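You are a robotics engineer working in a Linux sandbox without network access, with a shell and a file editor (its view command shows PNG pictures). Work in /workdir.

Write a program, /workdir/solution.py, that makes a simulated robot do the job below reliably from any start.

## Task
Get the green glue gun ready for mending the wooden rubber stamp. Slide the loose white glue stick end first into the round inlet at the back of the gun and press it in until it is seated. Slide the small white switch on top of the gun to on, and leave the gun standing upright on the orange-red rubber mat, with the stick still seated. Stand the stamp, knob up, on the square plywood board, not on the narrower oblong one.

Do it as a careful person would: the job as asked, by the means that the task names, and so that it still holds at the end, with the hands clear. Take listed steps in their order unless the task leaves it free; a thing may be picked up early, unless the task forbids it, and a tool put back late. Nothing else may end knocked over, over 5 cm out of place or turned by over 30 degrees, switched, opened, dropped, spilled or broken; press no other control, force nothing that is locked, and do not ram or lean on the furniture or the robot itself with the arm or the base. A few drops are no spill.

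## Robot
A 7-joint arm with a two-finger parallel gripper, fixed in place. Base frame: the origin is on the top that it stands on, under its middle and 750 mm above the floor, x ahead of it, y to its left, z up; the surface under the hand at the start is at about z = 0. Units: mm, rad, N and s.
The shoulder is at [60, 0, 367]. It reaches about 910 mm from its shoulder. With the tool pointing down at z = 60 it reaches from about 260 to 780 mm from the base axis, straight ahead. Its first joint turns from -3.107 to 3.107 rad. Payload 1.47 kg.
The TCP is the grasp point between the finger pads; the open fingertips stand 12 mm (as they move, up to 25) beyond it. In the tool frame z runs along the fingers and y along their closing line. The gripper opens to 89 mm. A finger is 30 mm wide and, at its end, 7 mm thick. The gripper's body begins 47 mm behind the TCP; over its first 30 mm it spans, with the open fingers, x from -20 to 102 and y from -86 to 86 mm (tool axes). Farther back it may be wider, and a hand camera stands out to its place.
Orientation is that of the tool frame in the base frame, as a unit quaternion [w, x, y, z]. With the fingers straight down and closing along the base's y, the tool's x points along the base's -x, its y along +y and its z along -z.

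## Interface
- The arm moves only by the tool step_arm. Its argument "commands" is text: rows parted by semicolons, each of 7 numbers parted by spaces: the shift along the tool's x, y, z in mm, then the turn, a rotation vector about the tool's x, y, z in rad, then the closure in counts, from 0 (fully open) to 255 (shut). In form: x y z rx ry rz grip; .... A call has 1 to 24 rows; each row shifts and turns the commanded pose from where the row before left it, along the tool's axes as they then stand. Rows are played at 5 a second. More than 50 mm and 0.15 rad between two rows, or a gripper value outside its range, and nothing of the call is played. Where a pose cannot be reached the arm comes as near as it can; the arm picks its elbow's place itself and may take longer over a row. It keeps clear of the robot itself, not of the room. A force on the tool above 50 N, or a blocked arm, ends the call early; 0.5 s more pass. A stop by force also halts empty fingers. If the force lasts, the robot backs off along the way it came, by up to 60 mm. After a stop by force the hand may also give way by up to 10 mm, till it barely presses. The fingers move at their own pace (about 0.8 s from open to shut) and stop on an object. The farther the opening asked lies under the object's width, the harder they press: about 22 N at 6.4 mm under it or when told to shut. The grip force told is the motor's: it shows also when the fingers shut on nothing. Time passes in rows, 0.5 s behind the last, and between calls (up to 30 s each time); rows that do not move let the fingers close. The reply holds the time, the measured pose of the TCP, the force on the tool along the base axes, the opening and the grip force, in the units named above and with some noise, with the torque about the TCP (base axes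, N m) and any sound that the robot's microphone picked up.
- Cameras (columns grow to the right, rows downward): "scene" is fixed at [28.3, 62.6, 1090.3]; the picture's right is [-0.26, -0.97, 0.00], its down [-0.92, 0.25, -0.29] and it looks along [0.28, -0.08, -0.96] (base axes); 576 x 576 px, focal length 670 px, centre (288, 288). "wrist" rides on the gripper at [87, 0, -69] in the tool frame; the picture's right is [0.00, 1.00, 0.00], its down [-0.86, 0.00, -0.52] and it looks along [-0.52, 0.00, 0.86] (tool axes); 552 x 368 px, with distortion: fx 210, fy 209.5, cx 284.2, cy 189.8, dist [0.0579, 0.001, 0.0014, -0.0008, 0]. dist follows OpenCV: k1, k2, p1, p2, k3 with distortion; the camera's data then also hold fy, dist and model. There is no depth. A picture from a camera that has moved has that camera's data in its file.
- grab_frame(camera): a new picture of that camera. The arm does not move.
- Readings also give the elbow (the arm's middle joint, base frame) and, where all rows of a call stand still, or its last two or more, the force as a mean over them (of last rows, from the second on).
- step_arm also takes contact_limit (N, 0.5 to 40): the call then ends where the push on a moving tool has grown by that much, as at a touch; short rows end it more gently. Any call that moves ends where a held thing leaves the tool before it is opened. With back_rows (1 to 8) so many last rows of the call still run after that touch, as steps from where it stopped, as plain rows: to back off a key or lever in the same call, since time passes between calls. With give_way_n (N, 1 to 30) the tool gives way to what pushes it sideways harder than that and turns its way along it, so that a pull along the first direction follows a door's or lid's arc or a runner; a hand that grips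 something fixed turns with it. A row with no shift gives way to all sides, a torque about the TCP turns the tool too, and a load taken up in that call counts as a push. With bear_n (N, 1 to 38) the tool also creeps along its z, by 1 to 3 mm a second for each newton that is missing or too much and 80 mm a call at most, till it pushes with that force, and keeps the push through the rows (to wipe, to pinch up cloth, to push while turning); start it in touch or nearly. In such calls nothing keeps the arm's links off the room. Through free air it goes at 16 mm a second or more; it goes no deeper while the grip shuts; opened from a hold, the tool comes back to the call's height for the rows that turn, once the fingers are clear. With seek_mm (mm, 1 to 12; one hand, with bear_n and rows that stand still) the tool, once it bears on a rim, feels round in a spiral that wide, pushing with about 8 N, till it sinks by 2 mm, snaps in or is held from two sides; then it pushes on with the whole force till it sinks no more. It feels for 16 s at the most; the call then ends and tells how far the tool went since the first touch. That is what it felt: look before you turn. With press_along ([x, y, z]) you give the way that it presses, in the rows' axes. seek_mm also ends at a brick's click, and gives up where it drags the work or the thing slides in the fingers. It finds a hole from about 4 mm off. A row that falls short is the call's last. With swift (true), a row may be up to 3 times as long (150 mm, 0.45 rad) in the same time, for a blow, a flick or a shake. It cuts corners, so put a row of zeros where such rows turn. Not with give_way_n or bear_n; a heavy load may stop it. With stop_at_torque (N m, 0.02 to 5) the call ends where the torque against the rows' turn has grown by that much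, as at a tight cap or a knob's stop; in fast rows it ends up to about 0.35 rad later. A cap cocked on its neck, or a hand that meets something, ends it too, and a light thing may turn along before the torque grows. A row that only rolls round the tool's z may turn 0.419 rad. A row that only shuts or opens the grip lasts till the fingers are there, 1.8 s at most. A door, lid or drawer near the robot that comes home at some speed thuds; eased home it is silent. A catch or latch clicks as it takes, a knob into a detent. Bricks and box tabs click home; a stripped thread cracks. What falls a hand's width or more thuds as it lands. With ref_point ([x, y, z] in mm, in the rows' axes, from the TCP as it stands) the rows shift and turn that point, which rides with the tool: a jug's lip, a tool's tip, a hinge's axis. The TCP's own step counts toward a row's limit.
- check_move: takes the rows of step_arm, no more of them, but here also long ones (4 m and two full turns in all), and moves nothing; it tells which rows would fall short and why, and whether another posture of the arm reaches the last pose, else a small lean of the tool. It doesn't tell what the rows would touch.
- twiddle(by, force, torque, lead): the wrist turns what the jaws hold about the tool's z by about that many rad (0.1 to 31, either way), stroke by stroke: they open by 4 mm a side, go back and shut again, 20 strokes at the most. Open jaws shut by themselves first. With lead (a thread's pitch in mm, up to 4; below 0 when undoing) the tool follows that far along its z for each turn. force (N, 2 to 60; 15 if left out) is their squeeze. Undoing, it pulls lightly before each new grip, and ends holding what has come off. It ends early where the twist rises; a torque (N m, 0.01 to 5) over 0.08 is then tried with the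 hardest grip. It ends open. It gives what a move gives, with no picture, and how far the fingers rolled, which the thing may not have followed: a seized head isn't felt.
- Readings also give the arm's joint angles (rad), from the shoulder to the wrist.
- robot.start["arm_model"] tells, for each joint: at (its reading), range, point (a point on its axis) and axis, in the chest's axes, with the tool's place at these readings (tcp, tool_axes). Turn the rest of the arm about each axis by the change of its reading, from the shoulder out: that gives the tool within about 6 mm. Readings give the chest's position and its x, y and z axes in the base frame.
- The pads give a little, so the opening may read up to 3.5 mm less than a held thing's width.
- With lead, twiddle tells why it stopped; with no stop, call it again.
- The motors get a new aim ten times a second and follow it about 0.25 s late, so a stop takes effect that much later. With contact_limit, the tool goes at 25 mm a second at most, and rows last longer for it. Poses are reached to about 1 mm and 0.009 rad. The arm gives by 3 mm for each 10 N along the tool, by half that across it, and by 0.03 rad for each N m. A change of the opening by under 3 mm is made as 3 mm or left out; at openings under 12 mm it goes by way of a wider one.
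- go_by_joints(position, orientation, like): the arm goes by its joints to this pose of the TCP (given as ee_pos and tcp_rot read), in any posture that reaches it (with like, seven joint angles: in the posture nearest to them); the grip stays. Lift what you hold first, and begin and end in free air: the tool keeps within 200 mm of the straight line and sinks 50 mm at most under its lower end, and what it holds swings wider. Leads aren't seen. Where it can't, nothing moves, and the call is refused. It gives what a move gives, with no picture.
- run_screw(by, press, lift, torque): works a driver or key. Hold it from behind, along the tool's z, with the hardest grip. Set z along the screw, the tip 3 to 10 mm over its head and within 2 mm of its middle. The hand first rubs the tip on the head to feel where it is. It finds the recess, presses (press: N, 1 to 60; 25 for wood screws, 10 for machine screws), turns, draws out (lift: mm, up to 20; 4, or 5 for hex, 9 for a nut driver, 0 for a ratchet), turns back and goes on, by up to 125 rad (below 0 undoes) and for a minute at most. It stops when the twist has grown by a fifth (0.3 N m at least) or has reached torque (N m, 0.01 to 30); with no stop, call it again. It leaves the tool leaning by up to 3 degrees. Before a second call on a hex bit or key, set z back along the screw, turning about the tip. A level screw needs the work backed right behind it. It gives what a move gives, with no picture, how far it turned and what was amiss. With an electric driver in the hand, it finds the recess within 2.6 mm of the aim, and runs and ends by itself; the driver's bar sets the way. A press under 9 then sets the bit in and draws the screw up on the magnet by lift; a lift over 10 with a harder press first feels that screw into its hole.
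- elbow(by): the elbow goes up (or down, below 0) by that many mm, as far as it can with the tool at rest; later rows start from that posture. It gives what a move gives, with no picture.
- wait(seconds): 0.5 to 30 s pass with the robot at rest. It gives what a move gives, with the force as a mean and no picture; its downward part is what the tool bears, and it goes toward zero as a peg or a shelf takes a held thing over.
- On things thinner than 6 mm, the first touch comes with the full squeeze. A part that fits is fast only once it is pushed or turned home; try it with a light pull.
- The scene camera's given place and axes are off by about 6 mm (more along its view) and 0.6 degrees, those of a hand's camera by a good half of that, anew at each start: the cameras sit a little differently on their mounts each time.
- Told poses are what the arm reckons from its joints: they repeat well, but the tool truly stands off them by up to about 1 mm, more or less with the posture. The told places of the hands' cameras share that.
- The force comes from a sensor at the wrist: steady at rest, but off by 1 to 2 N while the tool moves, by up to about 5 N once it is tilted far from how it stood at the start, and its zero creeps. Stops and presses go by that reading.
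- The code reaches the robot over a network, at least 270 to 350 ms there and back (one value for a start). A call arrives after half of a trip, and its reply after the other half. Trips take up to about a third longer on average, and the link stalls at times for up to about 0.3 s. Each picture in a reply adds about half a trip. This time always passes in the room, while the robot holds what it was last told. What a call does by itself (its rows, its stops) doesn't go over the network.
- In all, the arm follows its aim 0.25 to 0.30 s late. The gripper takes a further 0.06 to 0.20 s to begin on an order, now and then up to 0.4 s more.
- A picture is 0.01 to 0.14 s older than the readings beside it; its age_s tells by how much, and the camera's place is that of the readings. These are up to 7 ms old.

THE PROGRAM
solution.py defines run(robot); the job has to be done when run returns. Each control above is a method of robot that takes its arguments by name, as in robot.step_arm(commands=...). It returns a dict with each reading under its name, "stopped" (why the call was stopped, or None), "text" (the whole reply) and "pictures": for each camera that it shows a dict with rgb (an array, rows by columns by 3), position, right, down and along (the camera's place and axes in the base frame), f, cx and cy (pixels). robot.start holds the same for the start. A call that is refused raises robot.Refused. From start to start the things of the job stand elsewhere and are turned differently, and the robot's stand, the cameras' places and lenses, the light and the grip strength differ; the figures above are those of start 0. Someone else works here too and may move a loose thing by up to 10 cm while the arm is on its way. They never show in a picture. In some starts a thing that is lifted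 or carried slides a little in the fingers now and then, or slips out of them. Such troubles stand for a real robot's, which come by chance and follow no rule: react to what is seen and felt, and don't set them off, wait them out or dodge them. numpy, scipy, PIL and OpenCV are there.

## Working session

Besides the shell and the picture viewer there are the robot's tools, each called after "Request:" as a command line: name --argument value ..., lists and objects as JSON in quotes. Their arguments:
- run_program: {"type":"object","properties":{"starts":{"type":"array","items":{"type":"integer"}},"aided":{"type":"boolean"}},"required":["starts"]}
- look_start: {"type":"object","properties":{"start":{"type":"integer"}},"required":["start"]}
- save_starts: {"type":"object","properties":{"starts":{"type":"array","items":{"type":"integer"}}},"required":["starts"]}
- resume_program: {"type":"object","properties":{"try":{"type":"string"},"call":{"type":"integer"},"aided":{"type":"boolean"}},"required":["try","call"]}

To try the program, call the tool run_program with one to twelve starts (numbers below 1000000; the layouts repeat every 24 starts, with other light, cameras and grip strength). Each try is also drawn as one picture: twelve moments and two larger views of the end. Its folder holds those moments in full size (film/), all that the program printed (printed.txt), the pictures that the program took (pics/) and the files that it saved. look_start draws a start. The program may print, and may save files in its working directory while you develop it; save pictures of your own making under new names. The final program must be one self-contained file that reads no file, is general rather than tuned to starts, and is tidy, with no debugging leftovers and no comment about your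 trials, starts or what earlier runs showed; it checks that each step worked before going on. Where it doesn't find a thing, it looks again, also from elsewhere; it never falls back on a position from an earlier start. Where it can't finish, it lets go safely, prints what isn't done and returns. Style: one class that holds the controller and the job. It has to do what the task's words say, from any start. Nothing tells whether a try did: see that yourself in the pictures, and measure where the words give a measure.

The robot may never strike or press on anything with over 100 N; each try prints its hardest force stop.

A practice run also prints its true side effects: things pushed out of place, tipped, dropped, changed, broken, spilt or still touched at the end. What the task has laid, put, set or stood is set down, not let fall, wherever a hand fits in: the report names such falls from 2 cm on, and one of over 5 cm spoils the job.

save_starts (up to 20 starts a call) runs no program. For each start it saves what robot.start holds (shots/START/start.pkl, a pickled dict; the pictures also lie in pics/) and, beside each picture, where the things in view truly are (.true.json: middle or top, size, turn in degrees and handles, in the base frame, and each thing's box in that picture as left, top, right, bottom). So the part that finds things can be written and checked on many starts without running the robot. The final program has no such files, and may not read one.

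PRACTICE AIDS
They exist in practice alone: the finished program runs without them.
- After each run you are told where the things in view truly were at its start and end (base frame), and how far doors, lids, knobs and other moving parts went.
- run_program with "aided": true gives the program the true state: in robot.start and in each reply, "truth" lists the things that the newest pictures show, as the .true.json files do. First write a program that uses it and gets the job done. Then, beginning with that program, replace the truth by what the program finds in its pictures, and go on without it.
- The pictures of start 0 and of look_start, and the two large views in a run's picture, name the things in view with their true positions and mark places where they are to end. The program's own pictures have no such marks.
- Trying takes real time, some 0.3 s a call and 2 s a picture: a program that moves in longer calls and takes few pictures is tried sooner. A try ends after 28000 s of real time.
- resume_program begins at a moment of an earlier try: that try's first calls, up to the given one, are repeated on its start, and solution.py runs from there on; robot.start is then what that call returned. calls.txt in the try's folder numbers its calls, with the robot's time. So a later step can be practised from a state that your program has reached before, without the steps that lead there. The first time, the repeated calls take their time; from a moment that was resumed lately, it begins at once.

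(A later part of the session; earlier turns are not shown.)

Request:
run_program --starts '[48000,48169,48338,48507,48676,48845,49014,49183,49352,49521,49690,49859]'

```text
start 48000: the program ran to its end; ended at 318 s after 219 calls; force stops 0; side effects: none; picture: runs/056_start48000/film.png
truly, at the start (base frame, mm): hot melt stick middle [318.0, 78.0, 5.0], turned -135.0 degrees; glue gun inlet top [472.0, -164.0, 95.0], turned 120.0 degrees; glue gun switch middle [507.0, -173.0, 117.0], slid to 0.0 (shut 0.0, open 9.0); rubber stamp middle [154.0, 327.0, 38.0], turned 56.0 degrees; plywood coaster blank middle [479.0, 204.0, 3.0], turned 72.0 degrees; glue gun middle [454.0, -159.0, 56.0], turned 165.0 degrees; iron rest top [187.0, -189.0, 6.0], turned 43.0 degrees
truly, at the end (base frame, mm): hot melt stick middle [260.0, -243.0, 100.0], turned 45.0 degrees; glue gun inlet top [224.0, -207.0, 101.0], turned -31.0 degrees; glue gun switch middle [243.0, -227.0, 123.0], slid to 9.0 (shut 0.0, open 9.0); rubber stamp middle [482.0, 206.0, 43.0], turned 7.0 degrees; plywood coaster blank middle [479.0, 204.0, 3.0], turned 72.0 degrees; glue gun middle [211.0, -194.0, 62.0], turned 134.0 degrees; silicone iron rest middle [187.0, -189.0, 3.0], turned 43.0 degrees
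truly, parts that move: glue gun switch slides from 0 (shut) to 9 (open) mm: 0 at the start, 0 to 9 on the way, 9 at the end; glue gun trigger slides from 0 (shut) to 13 (open) mm: -0 at the start, -0 to -0 on the way, -0 at the end; dryer switch slides from 0 (shut) to 9 (open) mm: 0 at the start, 0 to 0 on the way, 0 at the end; glue pump slides from 0 (shut) to 13 (open) mm: -0 at the start, -0 to -0 on the way, -0 at the end
The job is done.

start 48169: the program ran to its end; ended at 287 s after 211 calls; force stops 0; side effects: none; picture: runs/056_start48169/film.png
truly, at the start (base frame, mm): hot melt stick middle [220.0, 280.0, 5.0], turned -90.0 degrees; glue gun inlet top [420.0, 196.0, 95.0], turned -26.0 degrees; glue gun switch middle [455.0, 185.0, 117.0], slid to 0.0 (shut 0.0, open 9.0); rubber stamp middle [84.0, 427.0, 38.0], turned -9.0 degrees; plywood coaster blank middle [256.0, 376.0, 3.0], turned -151.0 degrees; glue gun middle [402.0, 201.0, 56.0], turned 162.0 degrees; iron rest top [350.0, -36.0, 6.0], turned -152.0 degrees
truly, at the end (base frame, mm): hot melt stick middle [402.0, -85.0, 100.0], turned -135.0 degrees; glue gun inlet top [366.0, -49.0, 101.0], turned -43.0 degrees; glue gun switch middle [385.0, -68.0, 123.0], slid to 9.0 (shut 0.0, open 9.0); rubber stamp middle [256.0, 377.0, 43.0], turned -74.0 degrees; plywood coaster blank middle [256.0, 376.0, 3.0], turned -151.0 degrees; glue gun middle [353.0, -36.0, 62.0], turned 135.0 degrees; silicone iron rest middle [350.0, -36.0, 3.0], turned -152.0 degrees
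truly, parts that move: glue gun switch slides from 0 (shut) to 9 (open) mm: 0 at the start, 0 to 9 on the way, 9 at the end; glue gun trigger slides from 0 (shut) to 13 (open) mm: -0 at the start, -0 to -0 on the way, -0 at the end; dryer switch slides from 0 (shut) to 9 (open) mm: 0 at the start, 0 to 0 on the way, 0 at the end
The job is done.

start 48338: the program ran to its end; ended at 282 s after 205 calls; force stops 0; side effects: none; picture: runs/056_start48338/film.png
truly, at the start (base frame, mm): hot melt stick middle [283.0, 42.0, 5.0], turned -135.0 degrees; glue gun inlet top [391.0, -129.0, 95.0], turned 22.0 degrees; glue gun switch middle [425.0, -116.0, 117.0], slid to 0.0 (shut 0.0, open 9.0); rubber stamp middle [219.0, 246.0, 38.0], turned 1.0 degrees; plywood coaster blank middle [422.0, 149.0, 3.0], turned -93.0 degrees; glue gun middle [374.0, -137.0, 56.0], turned -159.0 degrees; iron rest top [112.0, -226.0, 6.0], turned 143.0 degrees; flat paste brush middle [512.0, 266.0, 87.0], turned 45.0 degrees; glue pump middle [662.0, 299.0, 166.0], slid to -0.0 (shut 0.0, open 13.0); brush pot middle [530.0, 247.0, 40.0], turned 45.0 degrees; plywood offcut middle [435.0, 364.0, 2.0], turned 131.0 degrees; blank gift card middle [296.0, 368.0, 0.0], its own corners [[289.0, 294.0, 0.0], [365.0, 395.0, 0.0], [304.0, 441.0, 0.0], [228.0, 340.0, 0.0]], 100% lying open; scrap bowl middle [318.0, 530.0, 26.0], turned 45.0 degrees; glue pump bottle middle [672.0, 290.0, 67.0], turned -135.0 degrees
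truly, at the end (base frame, mm): hot melt stick middle [174.0, -190.0, 100.0], turned -58.0 degrees; glue gun inlet top [131.0, -217.0, 101.0], turned -16.0 degrees; glue gun switch middle [154.0, -203.0, 123.0], slid to 9.0 (shut 0.0, open 9.0); rubber stamp middle [421.0, 150.0, 43.0], turned -34.0 degrees; plywood coaster blank middle [422.0, 149.0, 3.0], turned -93.0 degrees; glue gun middle [115.0, -227.0, 62.0], turned -148.0 degrees; iron rest top [112.0, -226.0, 6.0], turned 143.0 degrees; glue gun trigger middle [125.0, -221.0, 62.0], slid to -0.0 (shut 0.0, open 13.0); silicone iron rest middle [112.0, -226.0, 3.0], turned 143.0 degrees
truly, parts that move: glue gun switch slides from 0 (shut) to 9 (open) mm: 0 at the start, 0 to 9 on the way, 9 at the end; glue pump slides from 0 (shut) to 13 (open) mm: -0 at the start, -0 to -0 on the way, -0 at the end; dryer switch slides from 0 (shut) to 9 (open) mm: 0 at the start, 0 to 0 on the way, 0 at the end; glue gun trigger slides from 0 (shut) to 13 (open) mm: -0 at the start, -0 to -0 on the way, -0 at the end
The job is done.

start 48507: the program ran to its end; ended at 290 s after 205 calls; force stops 0; side effects: none; picture: runs/056_start48507/film.png
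truly, at the start (base frame, mm): hot melt stick middle [280.0, -220.0, 5.0], turned 180.0 degrees; glue gun inlet top [150.0, -378.0, 95.0], turned 63.0 degrees; glue gun switch middle [118.0, -360.0, 117.0], slid to 0.0 (shut 0.0, open 9.0); rubber stamp middle [502.0, -142.0, 38.0], turned -26.0 degrees; plywood coaster blank middle [420.0, -252.0, 3.0], turned 52.0 degrees; glue gun middle [166.0, -387.0, 56.0], turned -29.0 degrees; iron rest top [-4.0, -220.0, 6.0], turned 98.0 degrees; glue drip tile middle [362.0, -400.0, 3.0], turned 4.0 degrees; silicone iron rest middle [-4.0, -220.0, 3.0], turned 98.0 degrees
truly, at the end (base frame, mm): hot melt stick middle [-68.0, -245.0, 100.0], turned 112.0 degrees; glue gun inlet top [-21.0, -226.0, 101.0], turned -108.0 degrees; glue gun switch middle [-46.0, -237.0, 123.0], slid to 9.0 (shut 0.0, open 9.0); rubber stamp middle [421.0, -250.0, 43.0], turned -44.0 degrees; plywood coaster blank middle [420.0, -252.0, 3.0], turned 52.0 degrees; glue gun middle [-4.0, -219.0, 62.0], turned 22.0 degrees; iron rest top [-4.0, -220.0, 6.0], turned 98.0 degrees; silicone iron rest middle [-4.0, -220.0, 3.0], turned 98.0 degrees
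truly, parts that move: glue gun switch slides from 0 (shut) to 9 (open) mm: 0 at the start, 0 to 9 on the way, 9 at the end; dryer switch slides from 0 (shut) to 9 (open) mm: 0 at the start, 0 to 0 on the way, 0 at the end; glue gun trigger slides from 0 (shut) to 13 (open) mm: -0 at the start, -0 to -0 on the way, -0 at the end
The job is done.

start 48676: the program ran to its end; ended at 429 s after 295 calls; force stops 0; side effects: none; picture: runs/056_start48676/film.png
truly, at the start (base frame, mm): hot melt stick middle [318.0, 78.0, 5.0], turned -135.0 degrees; glue gun inlet top [431.0, -173.0, 95.0], turned -166.0 degrees; glue gun switch middle [397.0, -185.0, 117.0], slid to 0.0 (shut 0.0, open 9.0); rubber stamp middle [194.0, 148.0, 38.0], turned -145.0 degrees; plywood coaster blank middle [198.0, 325.0, 3.0], turned 9.0 degrees; glue gun middle [448.0, -166.0, 56.0], turned 19.0 degrees; iron rest top [156.0, -227.0, 6.0], turned 122.0 degrees; glue drip tile middle [503.0, 8.0, 3.0], turned 49.0 degrees; dryer switch middle [647.0, 53.0, 58.0], slid to 0.0 (shut 0.0, open 9.0); craft dryer middle [665.0, 71.0, 27.0], turned 45.0 degrees
truly, at the end (base frame, mm): hot melt stick middle [230.0, -217.0, 100.0], turned -77.0 degrees; glue gun inlet top [181.0, -227.0, 101.0], turned -35.0 degrees; glue gun switch middle [207.0, -221.0, 123.0], slid to 9.0 (shut 0.0, open 9.0); rubber stamp middle [198.0, 325.0, 43.0], turned -126.0 degrees; plywood coaster blank middle [198.0, 325.0, 3.0], turned 9.0 degrees; glue gun middle [162.0, -232.0, 62.0], turned -167.0 degrees; iron rest top [156.0, -227.0, 6.0], turned 122.0 degrees; silicone iron rest middle [156.0, -227.0, 3.0], turned 122.0 degrees
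truly, parts that move: glue gun switch slides from 0 (shut) to 9 (open) mm: 0 at the start, 0 to 9 on the way, 9 at the end; dryer switch slides from 0 (shut) to 9 (open) mm: 0 at the start, 0 to 0 on the way, 0 at the end; glue gun trigger slides from 0 (shut) to 13 (open) mm: -0 at the start, -0 to -0 on the way, -0 at the end
Setback: the stamp has slipped out of the fingers.
The job is done.

start 48845: the program ran to its end; ended at 306 s after 220 calls; force stops 0; side effects: none; picture: runs/056_start48845/film.png
truly, at the start (base frame, mm): hot melt stick middle [177.0, -205.0, 5.0], turned -135.0 degrees; glue gun inlet top [242.0, -386.0, 95.0], turned 137.0 degrees; glue gun switch middle [215.0, -411.0, 117.0], slid to 0.0 (shut 0.0, open 9.0); rubber stamp middle [235.0, 20.0, 38.0], turned 129.0 degrees; plywood coaster blank middle [268.0, -81.0, 3.0], turned -146.0 degrees; glue gun middle [256.0, -373.0, 56.0], turned 42.0 degrees; iron rest top [54.0, -330.0, 6.0], turned -22.0 degrees; silicone iron rest middle [54.0, -330.0, 3.0], turned -22.0 degrees
truly, at the end (base frame, mm): hot melt stick middle [32.0, -394.0, 100.0], turned -20.0 degrees; glue gun inlet top [50.0, -347.0, 101.0], turned -71.0 degrees; glue gun switch middle [41.0, -372.0, 123.0], slid to 9.0 (shut 0.0, open 9.0); rubber stamp middle [268.0, -82.0, 43.0], turned 101.0 degrees; plywood coaster blank middle [268.0, -81.0, 3.0], turned -146.0 degrees; glue gun middle [57.0, -329.0, 62.0], turned 69.0 degrees; iron rest top [54.0, -330.0, 6.0], turned -22.0 degrees; silicone iron rest middle [54.0, -330.0, 3.0], turned -22.0 degrees
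truly, parts that move: glue gun switch slides from 0 (shut) to 9 (open) mm: 0 at the start, 0 to 9 on the way, 9 at the end; dryer switch slides from 0 (shut) to 9 (open) mm: 0 at the start, 0 to 0 on the way, 0 at the end; glue pump slides from 0 (shut) to 13 (open) mm: -0 at the start, -0 to -0 on the way, -0 at the end; glue gun trigger slides from 0 (shut) to 13 (open) mm: -0 at the start, -0 to -0 on the way, -0 at the end
Setback: the fingers have missed the stick.
The job is done.

start 49014: the program ran to its end; ended at 380 s after 268 calls; force stops 0; side effects: none; picture: runs/056_start49014/film.png
truly, at the start (base frame, mm): hot melt stick middle [177.0, -205.0, 5.0], turned -135.0 degrees; glue gun inlet top [276.0, -434.0, 95.0], turned -137.0 degrees; glue gun switch middle [251.0, -461.0, 117.0], slid to 0.0 (shut 0.0, open 9.0); rubber stamp middle [318.0, 31.0, 38.0], turned 95.0 degrees; plywood coaster blank middle [488.0, -96.0, 3.0], turned -81.0 degrees; glue gun middle [288.0, -420.0, 56.0], turned 47.0 degrees; iron rest top [-12.0, -470.0, 6.0], turned -18.0 degrees; silicone iron rest middle [-12.0, -470.0, 3.0], turned -18.0 degrees
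truly, at the end (base frame, mm): hot melt stick middle [-22.0, -538.0, 100.0], turned -12.0 degrees; glue gun inlet top [-13.0, -489.0, 101.0], turned 136.0 degrees; glue gun switch middle [-19.0, -515.0, 123.0], slid to 9.0 (shut 0.0, open 9.0); rubber stamp middle [491.0, -95.0, 43.0], turned 75.0 degrees; plywood coaster blank middle [488.0, -96.0, 3.0], turned -81.0 degrees; glue gun middle [-9.0, -470.0, 62.0], turned 78.0 degrees; iron rest top [-12.0, -470.0, 6.0], turned -18.0 degrees; silicone iron rest middle [-12.0, -470.0, 3.0], turned -18.0 degrees
truly, parts that move: glue gun switch slides from 0 (shut) to 9 (open) mm: 0 at the start, 0 to 9 on the way, 9 at the end; dryer switch slides from 0 (shut) to 9 (open) mm: 0 at the start, 0 to 0 on the way, 0 at the end; glue pump slides from 0 (shut) to 13 (open) mm: -0 at the start, -0 to -0 on the way, -0 at the end; glue gun trigger slides from 0 (shut) to 13 (open) mm: -0 at the start, -0 to -0 on the way, -0 at the end; shavings drawer slides from 0 (shut) to 50 (open) mm: 0 at the start, 0 to 0 on the way, 0 at the end
The job is done.

start 49183: the program ran to its end; ended at 294 s after 215 calls; force stops 0; side effects: none; picture: runs/056_start49183/film.png
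truly, at the start (base frame, mm): hot melt stick middle [270.0, -120.0, 5.0], turned -90.0 degrees; glue gun inlet top [539.0, -252.0, 95.0], turned 163.0 degrees; glue gun switch middle [504.0, -243.0, 117.0], slid to 0.0 (shut 0.0, open 9.0); rubber stamp middle [338.0, 15.0, 38.0], turned 111.0 degrees; plywood coaster blank middle [200.0, 24.0, 3.0], turned -118.0 degrees; glue gun middle [558.0, -256.0, 56.0], turned -15.0 degrees; iron rest top [235.0, -368.0, 6.0], turned -171.0 degrees; dryer switch middle [520.0, 95.0, 58.0], slid to 0.0 (shut 0.0, open 9.0); glue drip tile middle [450.0, -38.0, 3.0], turned 94.0 degrees; flat paste brush middle [274.0, 200.0, 87.0], turned 90.0 degrees; craft dryer middle [520.0, 120.0, 27.0], turned 90.0 degrees
truly, at the end (base frame, mm): hot melt stick middle [261.0, -430.0, 100.0], turned -157.0 degrees; glue gun inlet top [243.0, -383.0, 101.0], turned -23.0 degrees; glue gun switch middle [253.0, -408.0, 123.0], slid to 9.0 (shut 0.0, open 9.0); rubber stamp middle [198.0, 25.0, 43.0], turned 118.0 degrees; plywood coaster blank middle [200.0, 24.0, 3.0], turned -118.0 degrees; glue gun middle [235.0, -366.0, 62.0], turned 113.0 degrees; silicone iron rest middle [235.0, -368.0, 3.0], turned -171.0 degrees
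truly, parts that move: glue gun switch slides from 0 (shut) to 9 (open) mm: 0 at the start, 0 to 9 on the way, 9 at the end; dryer switch slides from 0 (shut) to 9 (open) mm: 0 at the start, 0 to 0 on the way, 0 at the end; glue gun trigger slides from 0 (shut) to 13 (open) mm: -0 at the start, -0 to -0 on the way, -0 at the end; glue pump slides from 0 (shut) to 13 (open) mm: -0 at the start, -0 to -0 on the way, -0 at the end
The job is done.

start 49352: the program ran to its end; ended at 346 s after 227 calls; force stops 0; side effects: none; picture: runs/056_start49352/film.png
truly, at the start (base frame, mm): hot melt stick middle [177.0, -205.0, 5.0], turned -135.0 degrees; glue gun inlet top [237.0, -491.0, 95.0], turned 143.0 degrees; glue gun switch middle [259.0, -519.0, 117.0], slid to 0.0 (shut 0.0, open 9.0); rubber stamp middle [269.0, -231.0, 38.0], turned -133.0 degrees; plywood coaster blank middle [279.0, -36.0, 3.0], turned -90.0 degrees; glue gun middle [224.0, -477.0, 56.0], turned 129.0 degrees; iron rest top [-6.0, -362.0, 6.0], turned 176.0 degrees; silicone iron rest middle [-6.0, -362.0, 3.0], turned 176.0 degrees; glue gun trigger middle [232.0, -486.0, 56.0], slid to -0.0 (shut 0.0, open 13.0)
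truly, at the end (base frame, mm): hot melt stick middle [-3.0, -428.0, 100.0], turned -178.0 degrees; glue gun inlet top [-5.0, -378.0, 101.0], turned -90.0 degrees; glue gun switch middle [-3.0, -405.0, 123.0], slid to 9.0 (shut 0.0, open 9.0); rubber stamp middle [281.0, -36.0, 43.0], turned -94.0 degrees; plywood coaster blank middle [279.0, -36.0, 3.0], turned -90.0 degrees; glue gun middle [-6.0, -359.0, 62.0], turned 93.0 degrees; silicone iron rest middle [-6.0, -362.0, 3.0], turned 176.0 degrees
truly, parts that move: glue gun switch slides from 0 (shut) to 9 (open) mm: 0 at the start, 0 to 9 on the way, 9 at the end; glue gun trigger slides from 0 (shut) to 13 (open) mm: -0 at the start, -0 to -0 on the way, -0 at the end; dryer switch slides from 0 (shut) to 9 (open) mm: 0 at the start, 0 to 0 on the way, 0 at the end; glue pump slides from 0 (shut) to 13 (open) mm: -0 at the start, -0 to -0 on the way, -0 at the end; ink pad lid turns from 0 (shut) to 180 (open) degrees: 180 at the start, 180 to 180 on the way, 180 at the end
The job is done.

start 49521: the program ran to its end; ended at 329 s after 214 calls; force stops 0; side effects: none; picture: runs/056_start49521/film.png
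truly, at the start (base frame, mm): hot melt stick middle [270.0, -120.0, 5.0], turned -90.0 degrees; glue gun inlet top [409.0, -214.0, 95.0], turned -20.0 degrees; glue gun switch middle [443.0, -225.0, 117.0], slid to 0.0 (shut 0.0, open 9.0); rubber stamp middle [74.0, -223.0, 38.0], turned 151.0 degrees; plywood coaster blank middle [258.0, -8.0, 3.0], turned 12.0 degrees; glue gun middle [391.0, -209.0, 56.0], turned 163.0 degrees; iron rest top [332.0, -414.0, 6.0], turned 63.0 degrees; glue drip tile middle [450.0, -38.0, 3.0], turned 94.0 degrees; dryer switch middle [520.0, 95.0, 58.0], slid to 0.0 (shut 0.0, open 9.0)
truly, at the end (base frame, mm): hot melt stick middle [399.0, -438.0, 100.0], turned -108.0 degrees; glue gun inlet top [351.0, -421.0, 101.0], turned 2.0 degrees; glue gun switch middle [377.0, -430.0, 123.0], slid to 9.0 (shut 0.0, open 9.0); rubber stamp middle [260.0, -10.0, 43.0], turned -126.0 degrees; plywood coaster blank middle [258.0, -8.0, 3.0], turned 12.0 degrees; glue gun middle [333.0, -416.0, 62.0], turned 162.0 degrees; silicone iron rest middle [332.0, -414.0, 3.0], turned 63.0 degrees
truly, parts that move: glue gun switch slides from 0 (shut) to 9 (open) mm: 0 at the start, 0 to 9 on the way, 9 at the end; dryer switch slides from 0 (shut) to 9 (open) mm: 0 at the start, 0 to 0 on the way, 0 at the end; glue gun trigger slides from 0 (shut) to 13 (open) mm: -0 at the start, -0 to -0 on the way, -0 at the end; glue pump slides from 0 (shut) to 13 (open) mm: -0 at the start, -0 to -0 on the way, -0 at the end
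The job is done.

start 49690: the program ran to its end; ended at 333 s after 234 calls; force stops 0; side effects: none; picture: runs/056_start49690/film.png
truly, at the start (base frame, mm): hot melt stick middle [318.0, 78.0, 5.0], turned -135.0 degrees; glue gun inlet top [429.0, -96.0, 95.0], turned -76.0 degrees; glue gun switch middle [442.0, -130.0, 117.0], slid to 0.0 (shut 0.0, open 9.0); rubber stamp middle [187.0, 323.0, 38.0], turned 84.0 degrees; plywood coaster blank middle [436.0, 97.0, 3.0], turned 51.0 degrees; glue gun middle [422.0, -78.0, 56.0], turned 111.0 degrees; iron rest top [232.0, -204.0, 6.0], turned -134.0 degrees
truly, at the end (base frame, mm): hot melt stick middle [287.0, -251.0, 100.0], turned -132.0 degrees; glue gun inlet top [250.0, -218.0, 101.0], turned -79.0 degrees; glue gun switch middle [270.0, -236.0, 123.0], slid to 9.0 (shut 0.0, open 9.0); rubber stamp middle [435.0, 95.0, 43.0], turned 30.0 degrees; plywood coaster blank middle [436.0, 97.0, 3.0], turned 51.0 degrees; glue gun middle [236.0, -205.0, 62.0], turned 137.0 degrees; silicone iron rest middle [232.0, -204.0, 3.0], turned -134.0 degrees
truly, parts that move: glue gun switch slides from 0 (shut) to 9 (open) mm: 0 at the start, 0 to 9 on the way, 9 at the end; dryer switch slides from 0 (shut) to 9 (open) mm: 0 at the start, 0 to 0 on the way, 0 at the end; glue gun trigger slides from 0 (shut) to 13 (open) mm: -0 at the start, -0 to -0 on the way, -0 at the end
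The job is done.

start 49859: the program ran to its end; ended at 288 s after 210 calls; force stops 0; side effects: none; picture: runs/056_start49859/film.png
truly, at the start (base frame, mm): hot melt stick middle [220.0, 280.0, 5.0], turned -90.0 degrees; glue gun inlet top [472.0, 189.0, 95.0], turned -175.0 degrees; glue gun switch middle [499.0, 166.0, 117.0], slid to 0.0 (shut 0.0, open 9.0); rubber stamp middle [232.0, 386.0, 38.0], turned -101.0 degrees; plywood coaster blank middle [72.0, 338.0, 3.0], turned -147.0 degrees; glue gun middle [458.0, 202.0, 56.0], turned 138.0 degrees; iron rest top [456.0, -41.0, 6.0], turned 55.0 degrees
truly, at the end (base frame, mm): hot melt stick middle [514.0, -83.0, 100.0], turned -125.0 degrees; glue gun inlet top [473.0, -53.0, 101.0], turned -158.0 degrees; glue gun switch middle [495.0, -69.0, 123.0], slid to 9.0 (shut 0.0, open 9.0); rubber stamp middle [70.0, 340.0, 43.0], turned -86.0 degrees; plywood coaster blank middle [72.0, 338.0, 3.0], turned -147.0 degrees; glue gun middle [457.0, -43.0, 62.0], turned 145.0 degrees; silicone iron rest middle [456.0, -41.0, 3.0], turned 55.0 degrees
truly, parts that move: glue gun switch slides from 0 (shut) to 9 (open) mm: 0 at the start, 0 to 9 on the way, 9 at the end; dryer switch slides from 0 (shut) to 9 (open) mm: 0 at the start, 0 to 0 on the way, 0 at the end; glue gun trigger slides from 0 (shut) to 13 (open) mm: -0 at the start, -0 to -0 on the way, -0 at the end; glue pump slides from 0 (shut) to 13 (open) mm: -0 at the start, -0 to -0 on the way, -0 at the end
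The job is done.
```

Request:
run_program --starts '[50028,50197,50366,50535,50704,50873,51042,51211,51380,51549,51718,51887]'

```text
start 50028: the program ran to its end; ended at 363 s after 239 calls; force stops 0; side effects: none; picture: runs/057_start50028/film.png
truly, at the start (base frame, mm): hot melt stick middle [270.0, -120.0, 5.0], turned -90.0 degrees; glue gun inlet top [436.0, -181.0, 95.0], turned 44.0 degrees; glue gun switch middle [463.0, -157.0, 117.0], slid to 0.0 (shut 0.0, open 9.0); rubber stamp middle [158.0, -224.0, 38.0], turned -131.0 degrees; plywood coaster blank middle [165.0, 330.0, 3.0], turned 106.0 degrees; glue gun middle [422.0, -194.0, 56.0], turned -138.0 degrees; iron rest top [390.0, -378.0, 6.0], turned -99.0 degrees; glue drip tile middle [450.0, -38.0, 3.0], turned 94.0 degrees; silicone iron rest middle [390.0, -378.0, 3.0], turned -99.0 degrees; dryer switch middle [520.0, 95.0, 58.0], slid to 0.0 (shut 0.0, open 9.0)
truly, at the end (base frame, mm): hot melt stick middle [460.0, -389.0, 100.0], turned -98.0 degrees; glue gun inlet top [410.0, -382.0, 101.0], turned -38.0 degrees; glue gun switch middle [437.0, -386.0, 123.0], slid to 9.0 (shut 0.0, open 9.0); rubber stamp middle [164.0, 329.0, 43.0], turned 7.0 degrees; plywood coaster blank middle [165.0, 330.0, 3.0], turned 106.0 degrees; glue gun middle [391.0, -379.0, 62.0], turned 171.0 degrees; iron rest top [390.0, -378.0, 6.0], turned -99.0 degrees; silicone iron rest middle [390.0, -378.0, 3.0], turned -99.0 degrees; glue drip tile middle [450.0, -38.0, 3.0], turned 94.0 degrees
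truly, parts that move: glue gun switch slides from 0 (shut) to 9 (open) mm: 0 at the start, 0 to 9 on the way, 9 at the end; dryer switch slides from 0 (shut) to 9 (open) mm: 0 at the start, 0 to 0 on the way, 0 at the end; glue pump slides from 0 (shut) to 13 (open) mm: -0 at the start, -0 to -0 on the way, -0 at the end; glue gun trigger slides from 0 (shut) to 13 (open) mm: -0 at the start, -0 to -0 on the way, -0 at the end; ink pad lid turns from 0 (shut) to 180 (open) degrees: 180 at the start, 180 to 180 on the way, 180 at the end; shavings drawer slides from 0 (shut) to 50 (open) mm: 0 at the start, 0 to 0 on the way, 0 at the end
The job is done.

start 50197: the program ran to its end; ended at 307 s after 221 calls; force stops 0; side effects: none; picture: runs/057_start50197/film.png
truly, at the start (base frame, mm): hot melt stick middle [247.0, 7.0, 5.0], turned -135.0 degrees; glue gun inlet top [379.0, -219.0, 95.0], turned 147.0 degrees; glue gun switch middle [415.0, -221.0, 117.0], slid to 0.0 (shut 0.0, open 9.0); rubber stamp middle [178.0, 98.0, 38.0], turned 143.0 degrees; plywood coaster blank middle [309.0, 57.0, 3.0], turned 28.0 degrees; glue gun middle [360.0, -219.0, 56.0], turned 178.0 degrees; iron rest top [99.0, -246.0, 6.0], turned -131.0 degrees
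truly, at the end (base frame, mm): hot melt stick middle [148.0, -285.0, 100.0], turned -127.0 degrees; glue gun inlet top [108.0, -255.0, 101.0], turned -111.0 degrees; glue gun switch middle [130.0, -271.0, 123.0], slid to 9.0 (shut 0.0, open 9.0); rubber stamp middle [307.0, 55.0, 43.0], turned 114.0 degrees; plywood coaster blank middle [309.0, 57.0, 3.0], turned 28.0 degrees; glue gun middle [93.0, -244.0, 62.0], turned 144.0 degrees; iron rest top [99.0, -246.0, 6.0], turned -131.0 degrees; silicone iron rest middle [99.0, -246.0, 3.0], turned -131.0 degrees
truly, parts that move: glue gun switch slides from 0 (shut) to 9 (open) mm: 0 at the start, 0 to 9 on the way, 9 at the end; glue gun trigger slides from 0 (shut) to 13 (open) mm: -0 at the start, -0 to -0 on the way, -0 at the end; dryer switch slides from 0 (shut) to 9 (open) mm: 0 at the start, 0 to 0 on the way, 0 at the end; glue pump slides from 0 (shut) to 13 (open) mm: -0 at the start, -0 to -0 on the way, -0 at the end
The job is done.

start 50366: the program ran to its end; ended at 294 s after 204 calls; force stops 0; side effects: none; picture: runs/057_start50366/film.png
truly, at the start (base frame, mm): hot melt stick middle [170.0, 280.0, 5.0], turned -90.0 degrees; glue gun inlet top [370.0, 199.0, 95.0], turned -75.0 degrees; glue gun switch middle [381.0, 164.0, 117.0], slid to 0.0 (shut 0.0, open 9.0); rubber stamp middle [194.0, 336.0, 38.0], turned -16.0 degrees; plywood coaster blank middle [174.0, 420.0, 3.0], turned 175.0 degrees; glue gun middle [364.0, 217.0, 56.0], turned 107.0 degrees; iron rest top [373.0, 1.0, 6.0], turned -112.0 degrees; flat paste brush middle [174.0, 600.0, 87.0], turned 90.0 degrees; glue pump middle [256.0, 730.0, 166.0], slid to -0.0 (shut 0.0, open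 13.0); brush pot middle [200.0, 600.0, 40.0], turned 90.0 degrees; plywood offcut middle [50.0, 615.0, 2.0], turned 176.0 degrees; blank gift card middle [-51.0, 520.0, 0.0], its own corners [[-4.0, 462.0, 0.0], [-22.0, 588.0, 0.0], [-97.0, 577.0, 0.0], [-79.0, 451.0, 0.0]], 100% lying open; glue pump bottle middle [270.0, 730.0, 67.0], turned -90.0 degrees
truly, at the end (base frame, mm): hot melt stick middle [436.0, -24.0, 100.0], turned 68.0 degrees; glue gun inlet top [389.0, -5.0, 101.0], turned -20.0 degrees; glue gun switch middle [414.0, -15.0, 123.0], slid to 9.0 (shut 0.0, open 9.0); rubber stamp middle [174.0, 419.0, 43.0], turned -11.0 degrees; plywood coaster blank middle [174.0, 420.0, 3.0], turned 175.0 degrees; glue gun middle [371.0, 2.0, 62.0], turned 158.0 degrees; silicone iron rest middle [373.0, 1.0, 3.0], turned -112.0 degrees
truly, parts that move: glue gun switch slides from 0 (shut) to 9 (open) mm: 0 at the start, 0 to 9 on the way, 9 at the end; glue pump slides from 0 (shut) to 13 (open) mm: -0 at the start, -0 to -0 on the way, -0 at the end; glue gun trigger slides from 0 (shut) to 13 (open) mm: -0 at the start, -0 to -0 on the way, -0 at the end; dryer switch slides from 0 (shut) to 9 (open) mm: 0 at the start, 0 to 0 on the way, 0 at the end
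The job is done.

start 50535: the program ran to its end; ended at 288 s after 211 calls; force stops 0; side effects: none; picture: runs/057_start50535/film.png
truly, at the start (base frame, mm): hot melt stick middle [270.0, -120.0, 5.0], turned -90.0 degrees; glue gun inlet top [326.0, -229.0, 95.0], turned -18.0 degrees; glue gun switch middle [359.0, -245.0, 117.0], slid to 0.0 (shut 0.0, open 9.0); rubber stamp middle [59.0, -180.0, 38.0], turned -83.0 degrees; plywood coaster blank middle [309.0, 71.0, 3.0], turned -97.0 degrees; glue gun middle [309.0, -221.0, 56.0], turned 154.0 degrees; iron rest top [333.0, -414.0, 6.0], turned -77.0 degrees
truly, at the end (base frame, mm): hot melt stick middle [402.0, -398.0, 100.0], turned -75.0 degrees; glue gun inlet top [353.0, -411.0, 101.0], turned 23.0 degrees; glue gun switch middle [379.0, -404.0, 123.0], slid to 9.0 (shut 0.0, open 9.0); rubber stamp middle [309.0, 72.0, 43.0], turned 25.0 degrees; plywood coaster blank middle [309.0, 71.0, 3.0], turned -97.0 degrees; glue gun middle [334.0, -415.0, 62.0], turned -167.0 degrees; iron rest top [333.0, -414.0, 6.0], turned -77.0 degrees; silicone iron rest middle [333.0, -414.0, 3.0], turned -77.0 degrees; glue drip tile middle [450.0, -38.0, 3.0], turned 94.0 degrees
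truly, parts that move: glue gun switch slides from 0 (shut) to 9 (open) mm: 0 at the start, 0 to 9 on the way, 9 at the end; glue gun trigger slides from 0 (shut) to 13 (open) mm: -0 at the start, -0 to -0 on the way, -0 at the end; dryer switch slides from 0 (shut) to 9 (open) mm: 0 at the start, 0 to 0 on the way, 0 at the end; glue pump slides from 0 (shut) to 13 (open) mm: -0 at the start, -0 to -0 on the way, -0 at the end; ink pad lid turns from 0 (shut) to 180 (open) degrees: 180 at the start, 180 to 180 on the way, 180 at the end
The job is done.

start 50704: the program ran to its end; ended at 280 s after 212 calls; force stops 0; side effects: none; picture: runs/057_start50704/film.png
truly, at the start (base frame, mm): hot melt stick middle [318.0, 78.0, 5.0], turned -135.0 degrees; glue gun inlet top [429.0, -96.0, 95.0], turned 159.0 degrees; glue gun switch middle [394.0, -84.0, 117.0], slid to 0.0 (shut 0.0, open 9.0); rubber stamp middle [197.0, 218.0, 38.0], turned 21.0 degrees; plywood coaster blank middle [378.0, 153.0, 3.0], turned 116.0 degrees; glue gun middle [447.0, -102.0, 56.0], turned -19.0 degrees; iron rest top [197.0, -196.0, 6.0], turned -162.0 degrees
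truly, at the end (base frame, mm): hot melt stick middle [218.0, -262.0, 100.0], turned -161.0 degrees; glue gun inlet top [203.0, -214.0, 101.0], turned -65.0 degrees; glue gun switch middle [211.0, -240.0, 123.0], slid to 9.0 (shut 0.0, open 9.0); rubber stamp middle [377.0, 154.0, 43.0], turned -12.0 degrees; plywood coaster blank middle [378.0, 153.0, 3.0], turned 116.0 degrees; glue gun middle [197.0, -196.0, 62.0], turned 108.0 degrees; silicone iron rest middle [197.0, -196.0, 3.0], turned -162.0 degrees
truly, parts that move: glue gun switch slides from 0 (shut) to 9 (open) mm: 0 at the start, 0 to 9 on the way, 9 at the end; dryer switch slides from 0 (shut) to 9 (open) mm: 0 at the start, 0 to 0 on the way, 0 at the end; glue gun trigger slides from 0 (shut) to 13 (open) mm: -0 at the start, -0 to -0 on the way, -0 at the end
The job is done.

start 50873: the program ran to its end; ended at 306 s after 207 calls; force stops 0; side effects: none; picture: runs/057_start50873/film.png
truly, at the start (base frame, mm): hot melt stick middle [270.0, -120.0, 5.0], turned -90.0 degrees; glue gun inlet top [371.0, -286.0, 95.0], turned -12.0 degrees; glue gun switch middle [407.0, -292.0, 117.0], slid to 0.0 (shut 0.0, open 9.0); rubber stamp middle [205.0, -187.0, 38.0], turned -70.0 degrees; plywood coaster blank middle [302.0, 67.0, 3.0], turned -21.0 degrees; glue gun middle [353.0, -283.0, 56.0], turned 170.0 degrees; iron rest top [367.0, -451.0, 6.0], turned -93.0 degrees; dryer switch middle [520.0, 95.0, 58.0], slid to 0.0 (shut 0.0, open 9.0); glue drip tile middle [450.0, -38.0, 3.0], turned 94.0 degrees
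truly, at the end (base frame, mm): hot melt stick middle [436.0, -456.0, 100.0], turned -93.0 degrees; glue gun inlet top [386.0, -452.0, 101.0], turned 17.0 degrees; glue gun switch middle [412.0, -454.0, 123.0], slid to 9.0 (shut 0.0, open 9.0); rubber stamp middle [300.0, 68.0, 43.0], turned -3.0 degrees; plywood coaster blank middle [302.0, 67.0, 3.0], turned -21.0 degrees; glue gun middle [367.0, -452.0, 62.0], turned 177.0 degrees; iron rest top [367.0, -451.0, 6.0], turned -93.0 degrees; glue gun trigger middle [378.0, -452.0, 62.0], slid to -0.0 (shut 0.0, open 13.0); silicone iron rest middle [367.0, -451.0, 3.0], turned -93.0 degrees; glue drip tile middle [450.0, -38.0, 3.0], turned 94.0 degrees
truly, parts that move: glue gun switch slides from 0 (shut) to 9 (open) mm: 0 at the start, 0 to 9 on the way, 9 at the end; dryer switch slides from 0 (shut) to 9 (open) mm: 0 at the start, 0 to 0 on the way, 0 at the end; glue pump slides from 0 (shut) to 13 (open) mm: -0 at the start, -0 to -0 on the way, -0 at the end; glue gun trigger slides from 0 (shut) to 13 (open) mm: -0 at the start, -0 to -0 on the way, -0 at the end; ink pad lid turns from 0 (shut) to 180 (open) degrees: 180 at the start, 180 to 180 on the way, 180 at the end
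The job is done.

start 51042: the program ran to its end; ended at 307 s after 221 calls; force stops 0; side effects: none; picture: runs/057_start51042/film.png
truly, at the start (base frame, mm): hot melt stick middle [318.0, 78.0, 5.0], turned -135.0 degrees; glue gun inlet top [324.0, -126.0, 95.0], turned 122.0 degrees; glue gun switch middle [304.0, -96.0, 117.0], slid to 0.0 (shut 0.0, open 9.0); rubber stamp middle [163.0, 437.0, 38.0], turned -9.0 degrees; plywood coaster blank middle [190.0, 277.0, 3.0], turned 21.0 degrees; glue gun middle [335.0, -141.0, 56.0], turned -56.0 degrees; iron rest top [204.0, -237.0, 6.0], turned 41.0 degrees
truly, at the end (base frame, mm): hot melt stick middle [251.0, -289.0, 100.0], turned 40.0 degrees; glue gun inlet top [218.0, -252.0, 101.0], turned -66.0 degrees; glue gun switch middle [235.0, -272.0, 123.0], slid to 9.0 (shut 0.0, open 9.0); rubber stamp middle [189.0, 277.0, 43.0], turned -21.0 degrees; plywood coaster blank middle [190.0, 277.0, 3.0], turned 21.0 degrees; glue gun middle [205.0, -238.0, 62.0], turned 131.0 degrees; iron rest top [204.0, -237.0, 6.0], turned 41.0 degrees; silicone iron rest middle [204.0, -237.0, 3.0], turned 41.0 degrees
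truly, parts that move: glue gun switch slides from 0 (shut) to 9 (open) mm: 0 at the start, 0 to 9 on the way, 9 at the end; dryer switch slides from 0 (shut) to 9 (open) mm: 0 at the start, 0 to 0 on the way, 0 at the end; glue gun trigger slides from 0 (shut) to 13 (open) mm: -0 at the start, -0 to -0 on the way, -0 at the end
The job is done.

start 51211: the program ran to its end; ended at 303 s after 216 calls; force stops 0; side effects: none; picture: runs/057_start51211/film.png
truly, at the start (base frame, mm): hot melt stick middle [170.0, 280.0, 5.0], turned -90.0 degrees; glue gun inlet top [401.0, 165.0, 95.0], turned 152.0 degrees; glue gun switch middle [367.0, 176.0, 117.0], slid to 0.0 (shut 0.0, open 9.0); rubber stamp middle [204.0, 371.0, 38.0], turned 162.0 degrees; plywood coaster blank middle [307.0, 482.0, 3.0], turned -153.0 degrees; glue gun middle [420.0, 159.0, 56.0], turned -19.0 degrees; iron rest top [376.0, -46.0, 6.0], turned -132.0 degrees; dryer switch middle [420.0, 495.0, 58.0], slid to 0.0 (shut 0.0, open 9.0); flat paste brush middle [174.0, 600.0, 87.0], turned 90.0 degrees; glue pump middle [256.0, 730.0, 166.0], slid to -0.0 (shut 0.0, open 13.0); glue drip tile middle [350.0, 362.0, 3.0], turned 94.0 degrees; craft dryer middle [420.0, 520.0, 27.0], turned 90.0 degrees
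truly, at the end (base frame, mm): hot melt stick middle [429.0, -92.0, 100.0], turned 46.0 degrees; glue gun inlet top [392.0, -58.0, 101.0], turned -46.0 degrees; glue gun switch middle [412.0, -77.0, 123.0], slid to 9.0 (shut 0.0, open 9.0); rubber stamp middle [306.0, 483.0, 43.0], turned 156.0 degrees; plywood coaster blank middle [307.0, 482.0, 3.0], turned -153.0 degrees; glue gun middle [377.0, -46.0, 62.0], turned 137.0 degrees; silicone iron rest middle [376.0, -46.0, 3.0], turned -132.0 degrees
truly, parts that move: glue gun switch slides from 0 (shut) to 9 (open) mm: 0 at the start, 0 to 9 on the way, 9 at the end; dryer switch slides from 0 (shut) to 9 (open) mm: 0 at the start, 0 to 0 on the way, 0 at the end; glue pump slides from 0 (shut) to 13 (open) mm: -0 at the start, -0 to -0 on the way, -0 at the end; glue gun trigger slides from 0 (shut) to 13 (open) mm: -0 at the start, -0 to -0 on the way, -0 at the end
The job is done.

start 51380: the program ran to its end; ended at 303 s after 223 calls; force stops 0; side effects: none; picture: runs/057_start51380/film.png
truly, at the start (base frame, mm): hot melt stick middle [270.0, -120.0, 5.0], turned -90.0 degrees; glue gun inlet top [522.0, -247.0, 95.0], turned -105.0 degrees; glue gun switch middle [517.0, -282.0, 117.0], slid to 0.0 (shut 0.0, open 9.0); rubber stamp middle [96.0, -198.0, 38.0], turned -142.0 degrees; plywood coaster blank middle [309.0, -5.0, 3.0], turned 30.0 degrees; glue gun middle [525.0, -228.0, 56.0], turned 81.0 degrees; iron rest top [249.0, -342.0, 6.0], turned -102.0 degrees
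truly, at the end (base frame, mm): hot melt stick middle [317.0, -356.0, 100.0], turned 77.0 degrees; glue gun inlet top [268.0, -346.0, 101.0], turned -1.0 degrees; glue gun switch middle [294.0, -351.0, 123.0], slid to 9.0 (shut 0.0, open 9.0); rubber stamp middle [307.0, -5.0, 43.0], turned -64.0 degrees; plywood coaster blank middle [309.0, -5.0, 3.0], turned 30.0 degrees; glue gun middle [249.0, -343.0, 62.0], turned 169.0 degrees; silicone iron rest middle [249.0, -342.0, 3.0], turned -102.0 degrees
truly, parts that move: glue gun switch slides from 0 (shut) to 9 (open) mm: 0 at the start, 0 to 9 on the way, 9 at the end; glue gun trigger slides from 0 (shut) to 13 (open) mm: -0 at the start, -0 to -0 on the way, -0 at the end; dryer switch slides from 0 (shut) to 9 (open) mm: 0 at the start, 0 to 0 on the way, 0 at the end; glue pump slides from 0 (shut) to 13 (open) mm: -0 at the start, -0 to -0 on the way, -0 at the end; ink pad lid turns from 0 (shut) to 180 (open) degrees: 180 at the start, 180 to 180 on the way, 180 at the end
The job is done.

start 51549: the program ran to its end; ended at 328 s after 242 calls; force stops 0; side effects: none; picture: runs/057_start51549/film.png
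truly, at the start (base frame, mm): hot melt stick middle [270.0, -120.0, 5.0], turned -90.0 degrees; glue gun inlet top [423.0, -212.0, 95.0], turned -169.0 degrees; glue gun switch middle [388.0, -220.0, 117.0], slid to 0.0 (shut 0.0, open 9.0); rubber stamp middle [0.0, -197.0, 38.0], turned 69.0 degrees; plywood coaster blank middle [312.0, 22.0, 3.0], turned -140.0 degrees; glue gun middle [441.0, -207.0, 56.0], turned 13.0 degrees; iron rest top [364.0, -441.0, 6.0], turned 117.0 degrees
truly, at the end (base frame, mm): hot melt stick middle [425.0, -411.0, 100.0], turned 116.0 degrees; glue gun inlet top [381.0, -434.0, 101.0], turned 5.0 degrees; glue gun switch middle [405.0, -422.0, 123.0], slid to 9.0 (shut 0.0, open 9.0); rubber stamp middle [312.0, 23.0, 43.0], turned 179.0 degrees; plywood coaster blank middle [312.0, 22.0, 3.0], turned -140.0 degrees; glue gun middle [364.0, -443.0, 62.0], turned -153.0 degrees; iron rest top [364.0, -441.0, 6.0], turned 117.0 degrees; silicone iron rest middle [364.0, -441.0, 3.0], turned 117.0 degrees; glue drip tile middle [450.0, -38.0, 3.0], turned 94.0 degrees
truly, parts that move: glue gun switch slides from 0 (shut) to 9 (open) mm: 0 at the start, 0 to 9 on the way, 9 at the end; dryer switch slides from 0 (shut) to 9 (open) mm: 0 at the start, 0 to 0 on the way, 0 at the end; glue pump slides from 0 (shut) to 13 (open) mm: -0 at the start, -0 to -0 on the way, -0 at the end; glue gun trigger slides from 0 (shut) to 13 (open) mm: -0 at the start, -0 to -0 on the way, -0 at the end
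The job is done.

start 51718: the program ran to its end; ended at 297 s after 212 calls; force stops 0; side effects: none; picture: runs/057_start51718/film.png
truly, at the start (base frame, mm): hot melt stick middle [354.0, 42.0, 5.0], turned -135.0 degrees; glue gun inlet top [372.0, -109.0, 95.0], turned -19.0 degrees; glue gun switch middle [406.0, -120.0, 117.0], slid to 0.0 (shut 0.0, open 9.0); rubber stamp middle [190.0, 47.0, 38.0], turned -26.0 degrees; plywood coaster blank middle [277.0, 165.0, 3.0], turned 61.0 degrees; glue gun middle [354.0, -103.0, 56.0], turned 162.0 degrees; iron rest top [226.0, -281.0, 6.0], turned -39.0 degrees; flat paste brush middle [583.0, 266.0, 87.0], turned 45.0 degrees
truly, at the end (base frame, mm): hot melt stick middle [285.0, -238.0, 100.0], turned 120.0 degrees; glue gun inlet top [242.0, -264.0, 101.0], turned 39.0 degrees; glue gun switch middle [265.0, -250.0, 123.0], slid to 9.0 (shut 0.0, open 9.0); rubber stamp middle [276.0, 164.0, 43.0], turned -9.0 degrees; plywood coaster blank middle [277.0, 165.0, 3.0], turned 61.0 degrees; glue gun middle [226.0, -274.0, 62.0], turned -149.0 degrees; iron rest top [226.0, -281.0, 6.0], turned -39.0 degrees; silicone iron rest middle [226.0, -281.0, 3.0], turned -39.0 degrees
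truly, parts that move: glue gun switch slides from 0 (shut) to 9 (open) mm: 0 at the start, 0 to 9 on the way, 9 at the end; glue gun trigger slides from 0 (shut) to 13 (open) mm: -0 at the start, -0 to -0 on the way, -0 at the end; dryer switch slides from 0 (shut) to 9 (open) mm: 0 at the start, 0 to 0 on the way, 0 at the end
The job is done.

start 51887: the program ran to its end; ended at 314 s after 223 calls; force stops 0; side effects: none; picture: runs/057_start51887/film.png
truly, at the start (base frame, mm): hot melt stick middle [283.0, 42.0, 5.0], turned -135.0 degrees; glue gun inlet top [439.0, -196.0, 95.0], turned 111.0 degrees; glue gun switch middle [426.0, -162.0, 117.0], slid to 0.0 (shut 0.0, open 9.0); rubber stamp middle [218.0, 24.0, 38.0], turned 53.0 degrees; plywood coaster blank middle [373.0, 105.0, 3.0], turned -79.0 degrees; glue gun middle [446.0, -214.0, 56.0], turned -70.0 degrees; iron rest top [160.0, -272.0, 6.0], turned 36.0 degrees
truly, at the end (base frame, mm): hot melt stick middle [204.0, -331.0, 100.0], turned -143.0 degrees; glue gun inlet top [175.0, -290.0, 101.0], turned -112.0 degrees; glue gun switch middle [191.0, -312.0, 123.0], slid to 9.0 (shut 0.0, open 9.0); rubber stamp middle [372.0, 103.0, 43.0], turned 64.0 degrees; plywood coaster blank middle [373.0, 105.0, 3.0], turned -79.0 degrees; glue gun middle [164.0, -275.0, 62.0], turned 126.0 degrees; iron rest top [160.0, -272.0, 6.0], turned 36.0 degrees; silicone iron rest middle [160.0, -272.0, 3.0], turned 36.0 degrees
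truly, parts that move: glue gun switch slides from 0 (shut) to 9 (open) mm: 0 at the start, 0 to 9 on the way, 9 at the end; glue gun trigger slides from 0 (shut) to 13 (open) mm: -0 at the start, -0 to -0 on the way, -0 at the end; dryer switch slides from 0 (shut) to 9 (open) mm: 0 at the start, 0 to 0 on the way, 0 at the end; glue pump slides from 0 (shut) to 13 (open) mm: -0 at the start, -0 to -0 on the way, -0 at the end
The job is done.
```

View /workdir/runs/056_start48676/film.png

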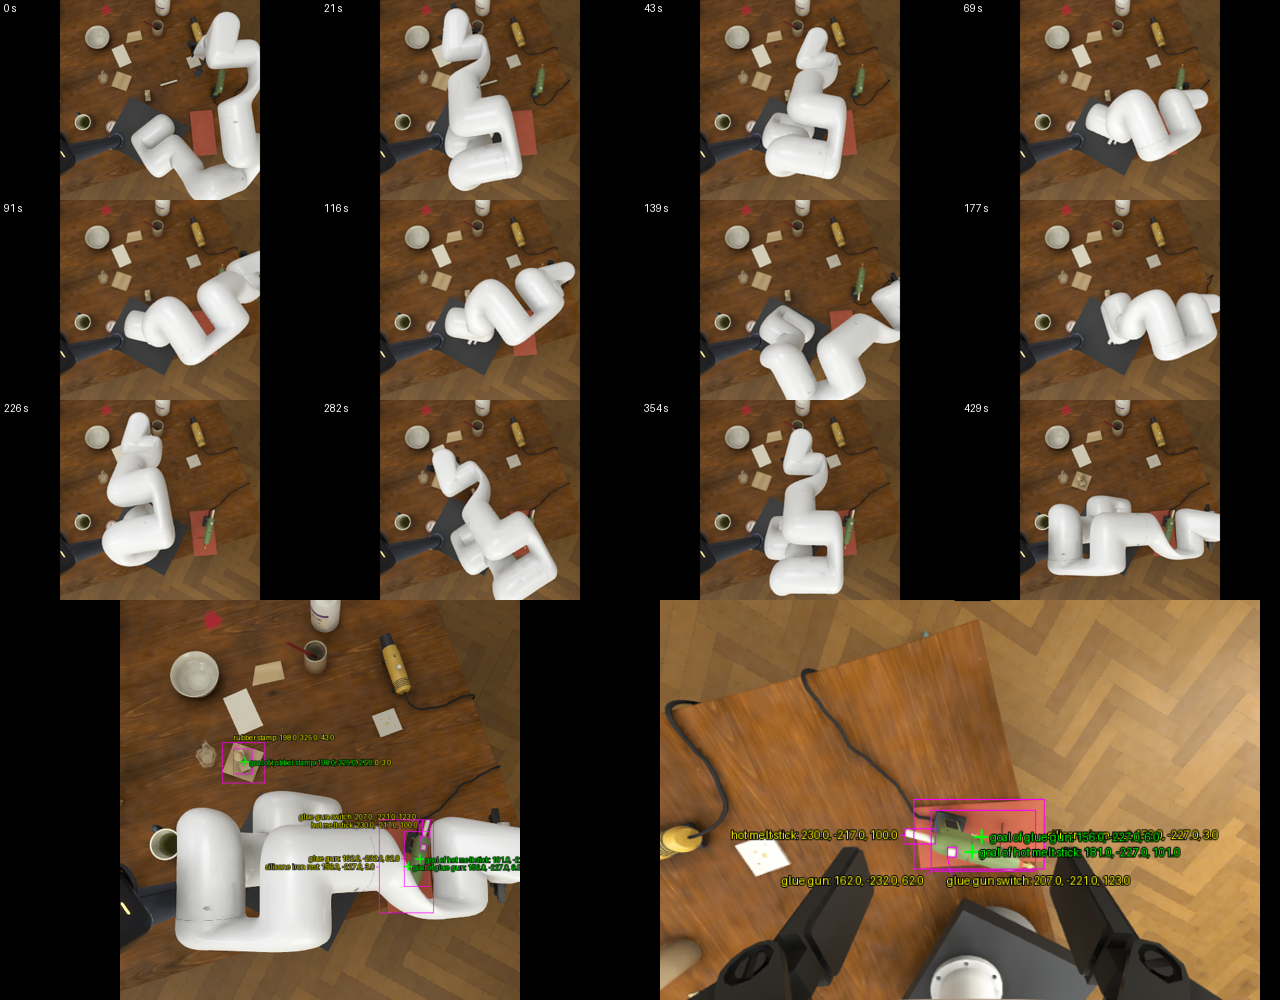

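```bash
cd /workdir; cmp solution.py runs/057_start51887/solution.py && echo "tested file is final"; grep -n "open(\|pickle\|imwrite\|truth\|^class \|^def run\|print(" solution.py; awk 'length>120' solution.py | wc -l; cat runs/05[567]_*/printed.txt | sort | uniq -c
```

```text
tested file is final
453:def footprint(part):
463:        heights[footprint(at(places[name], 1.2 * SHAPES[name][0]))] = 0
466:        heights = np.maximum(heights, footprint(part) * np.float32(part[:, 2].max()))
573:class GlueGunJob:
1225:                print(f'Setback: {trouble}.')
1237:        print(f"Not done: {', '.join(undone)}." if undone else 'The job is done.')
1240:def run(robot):
0
      1 Setback: the fingers have missed the stick.
      2 Setback: the stamp has slipped out of the fingers.
     25 The job is done.
```

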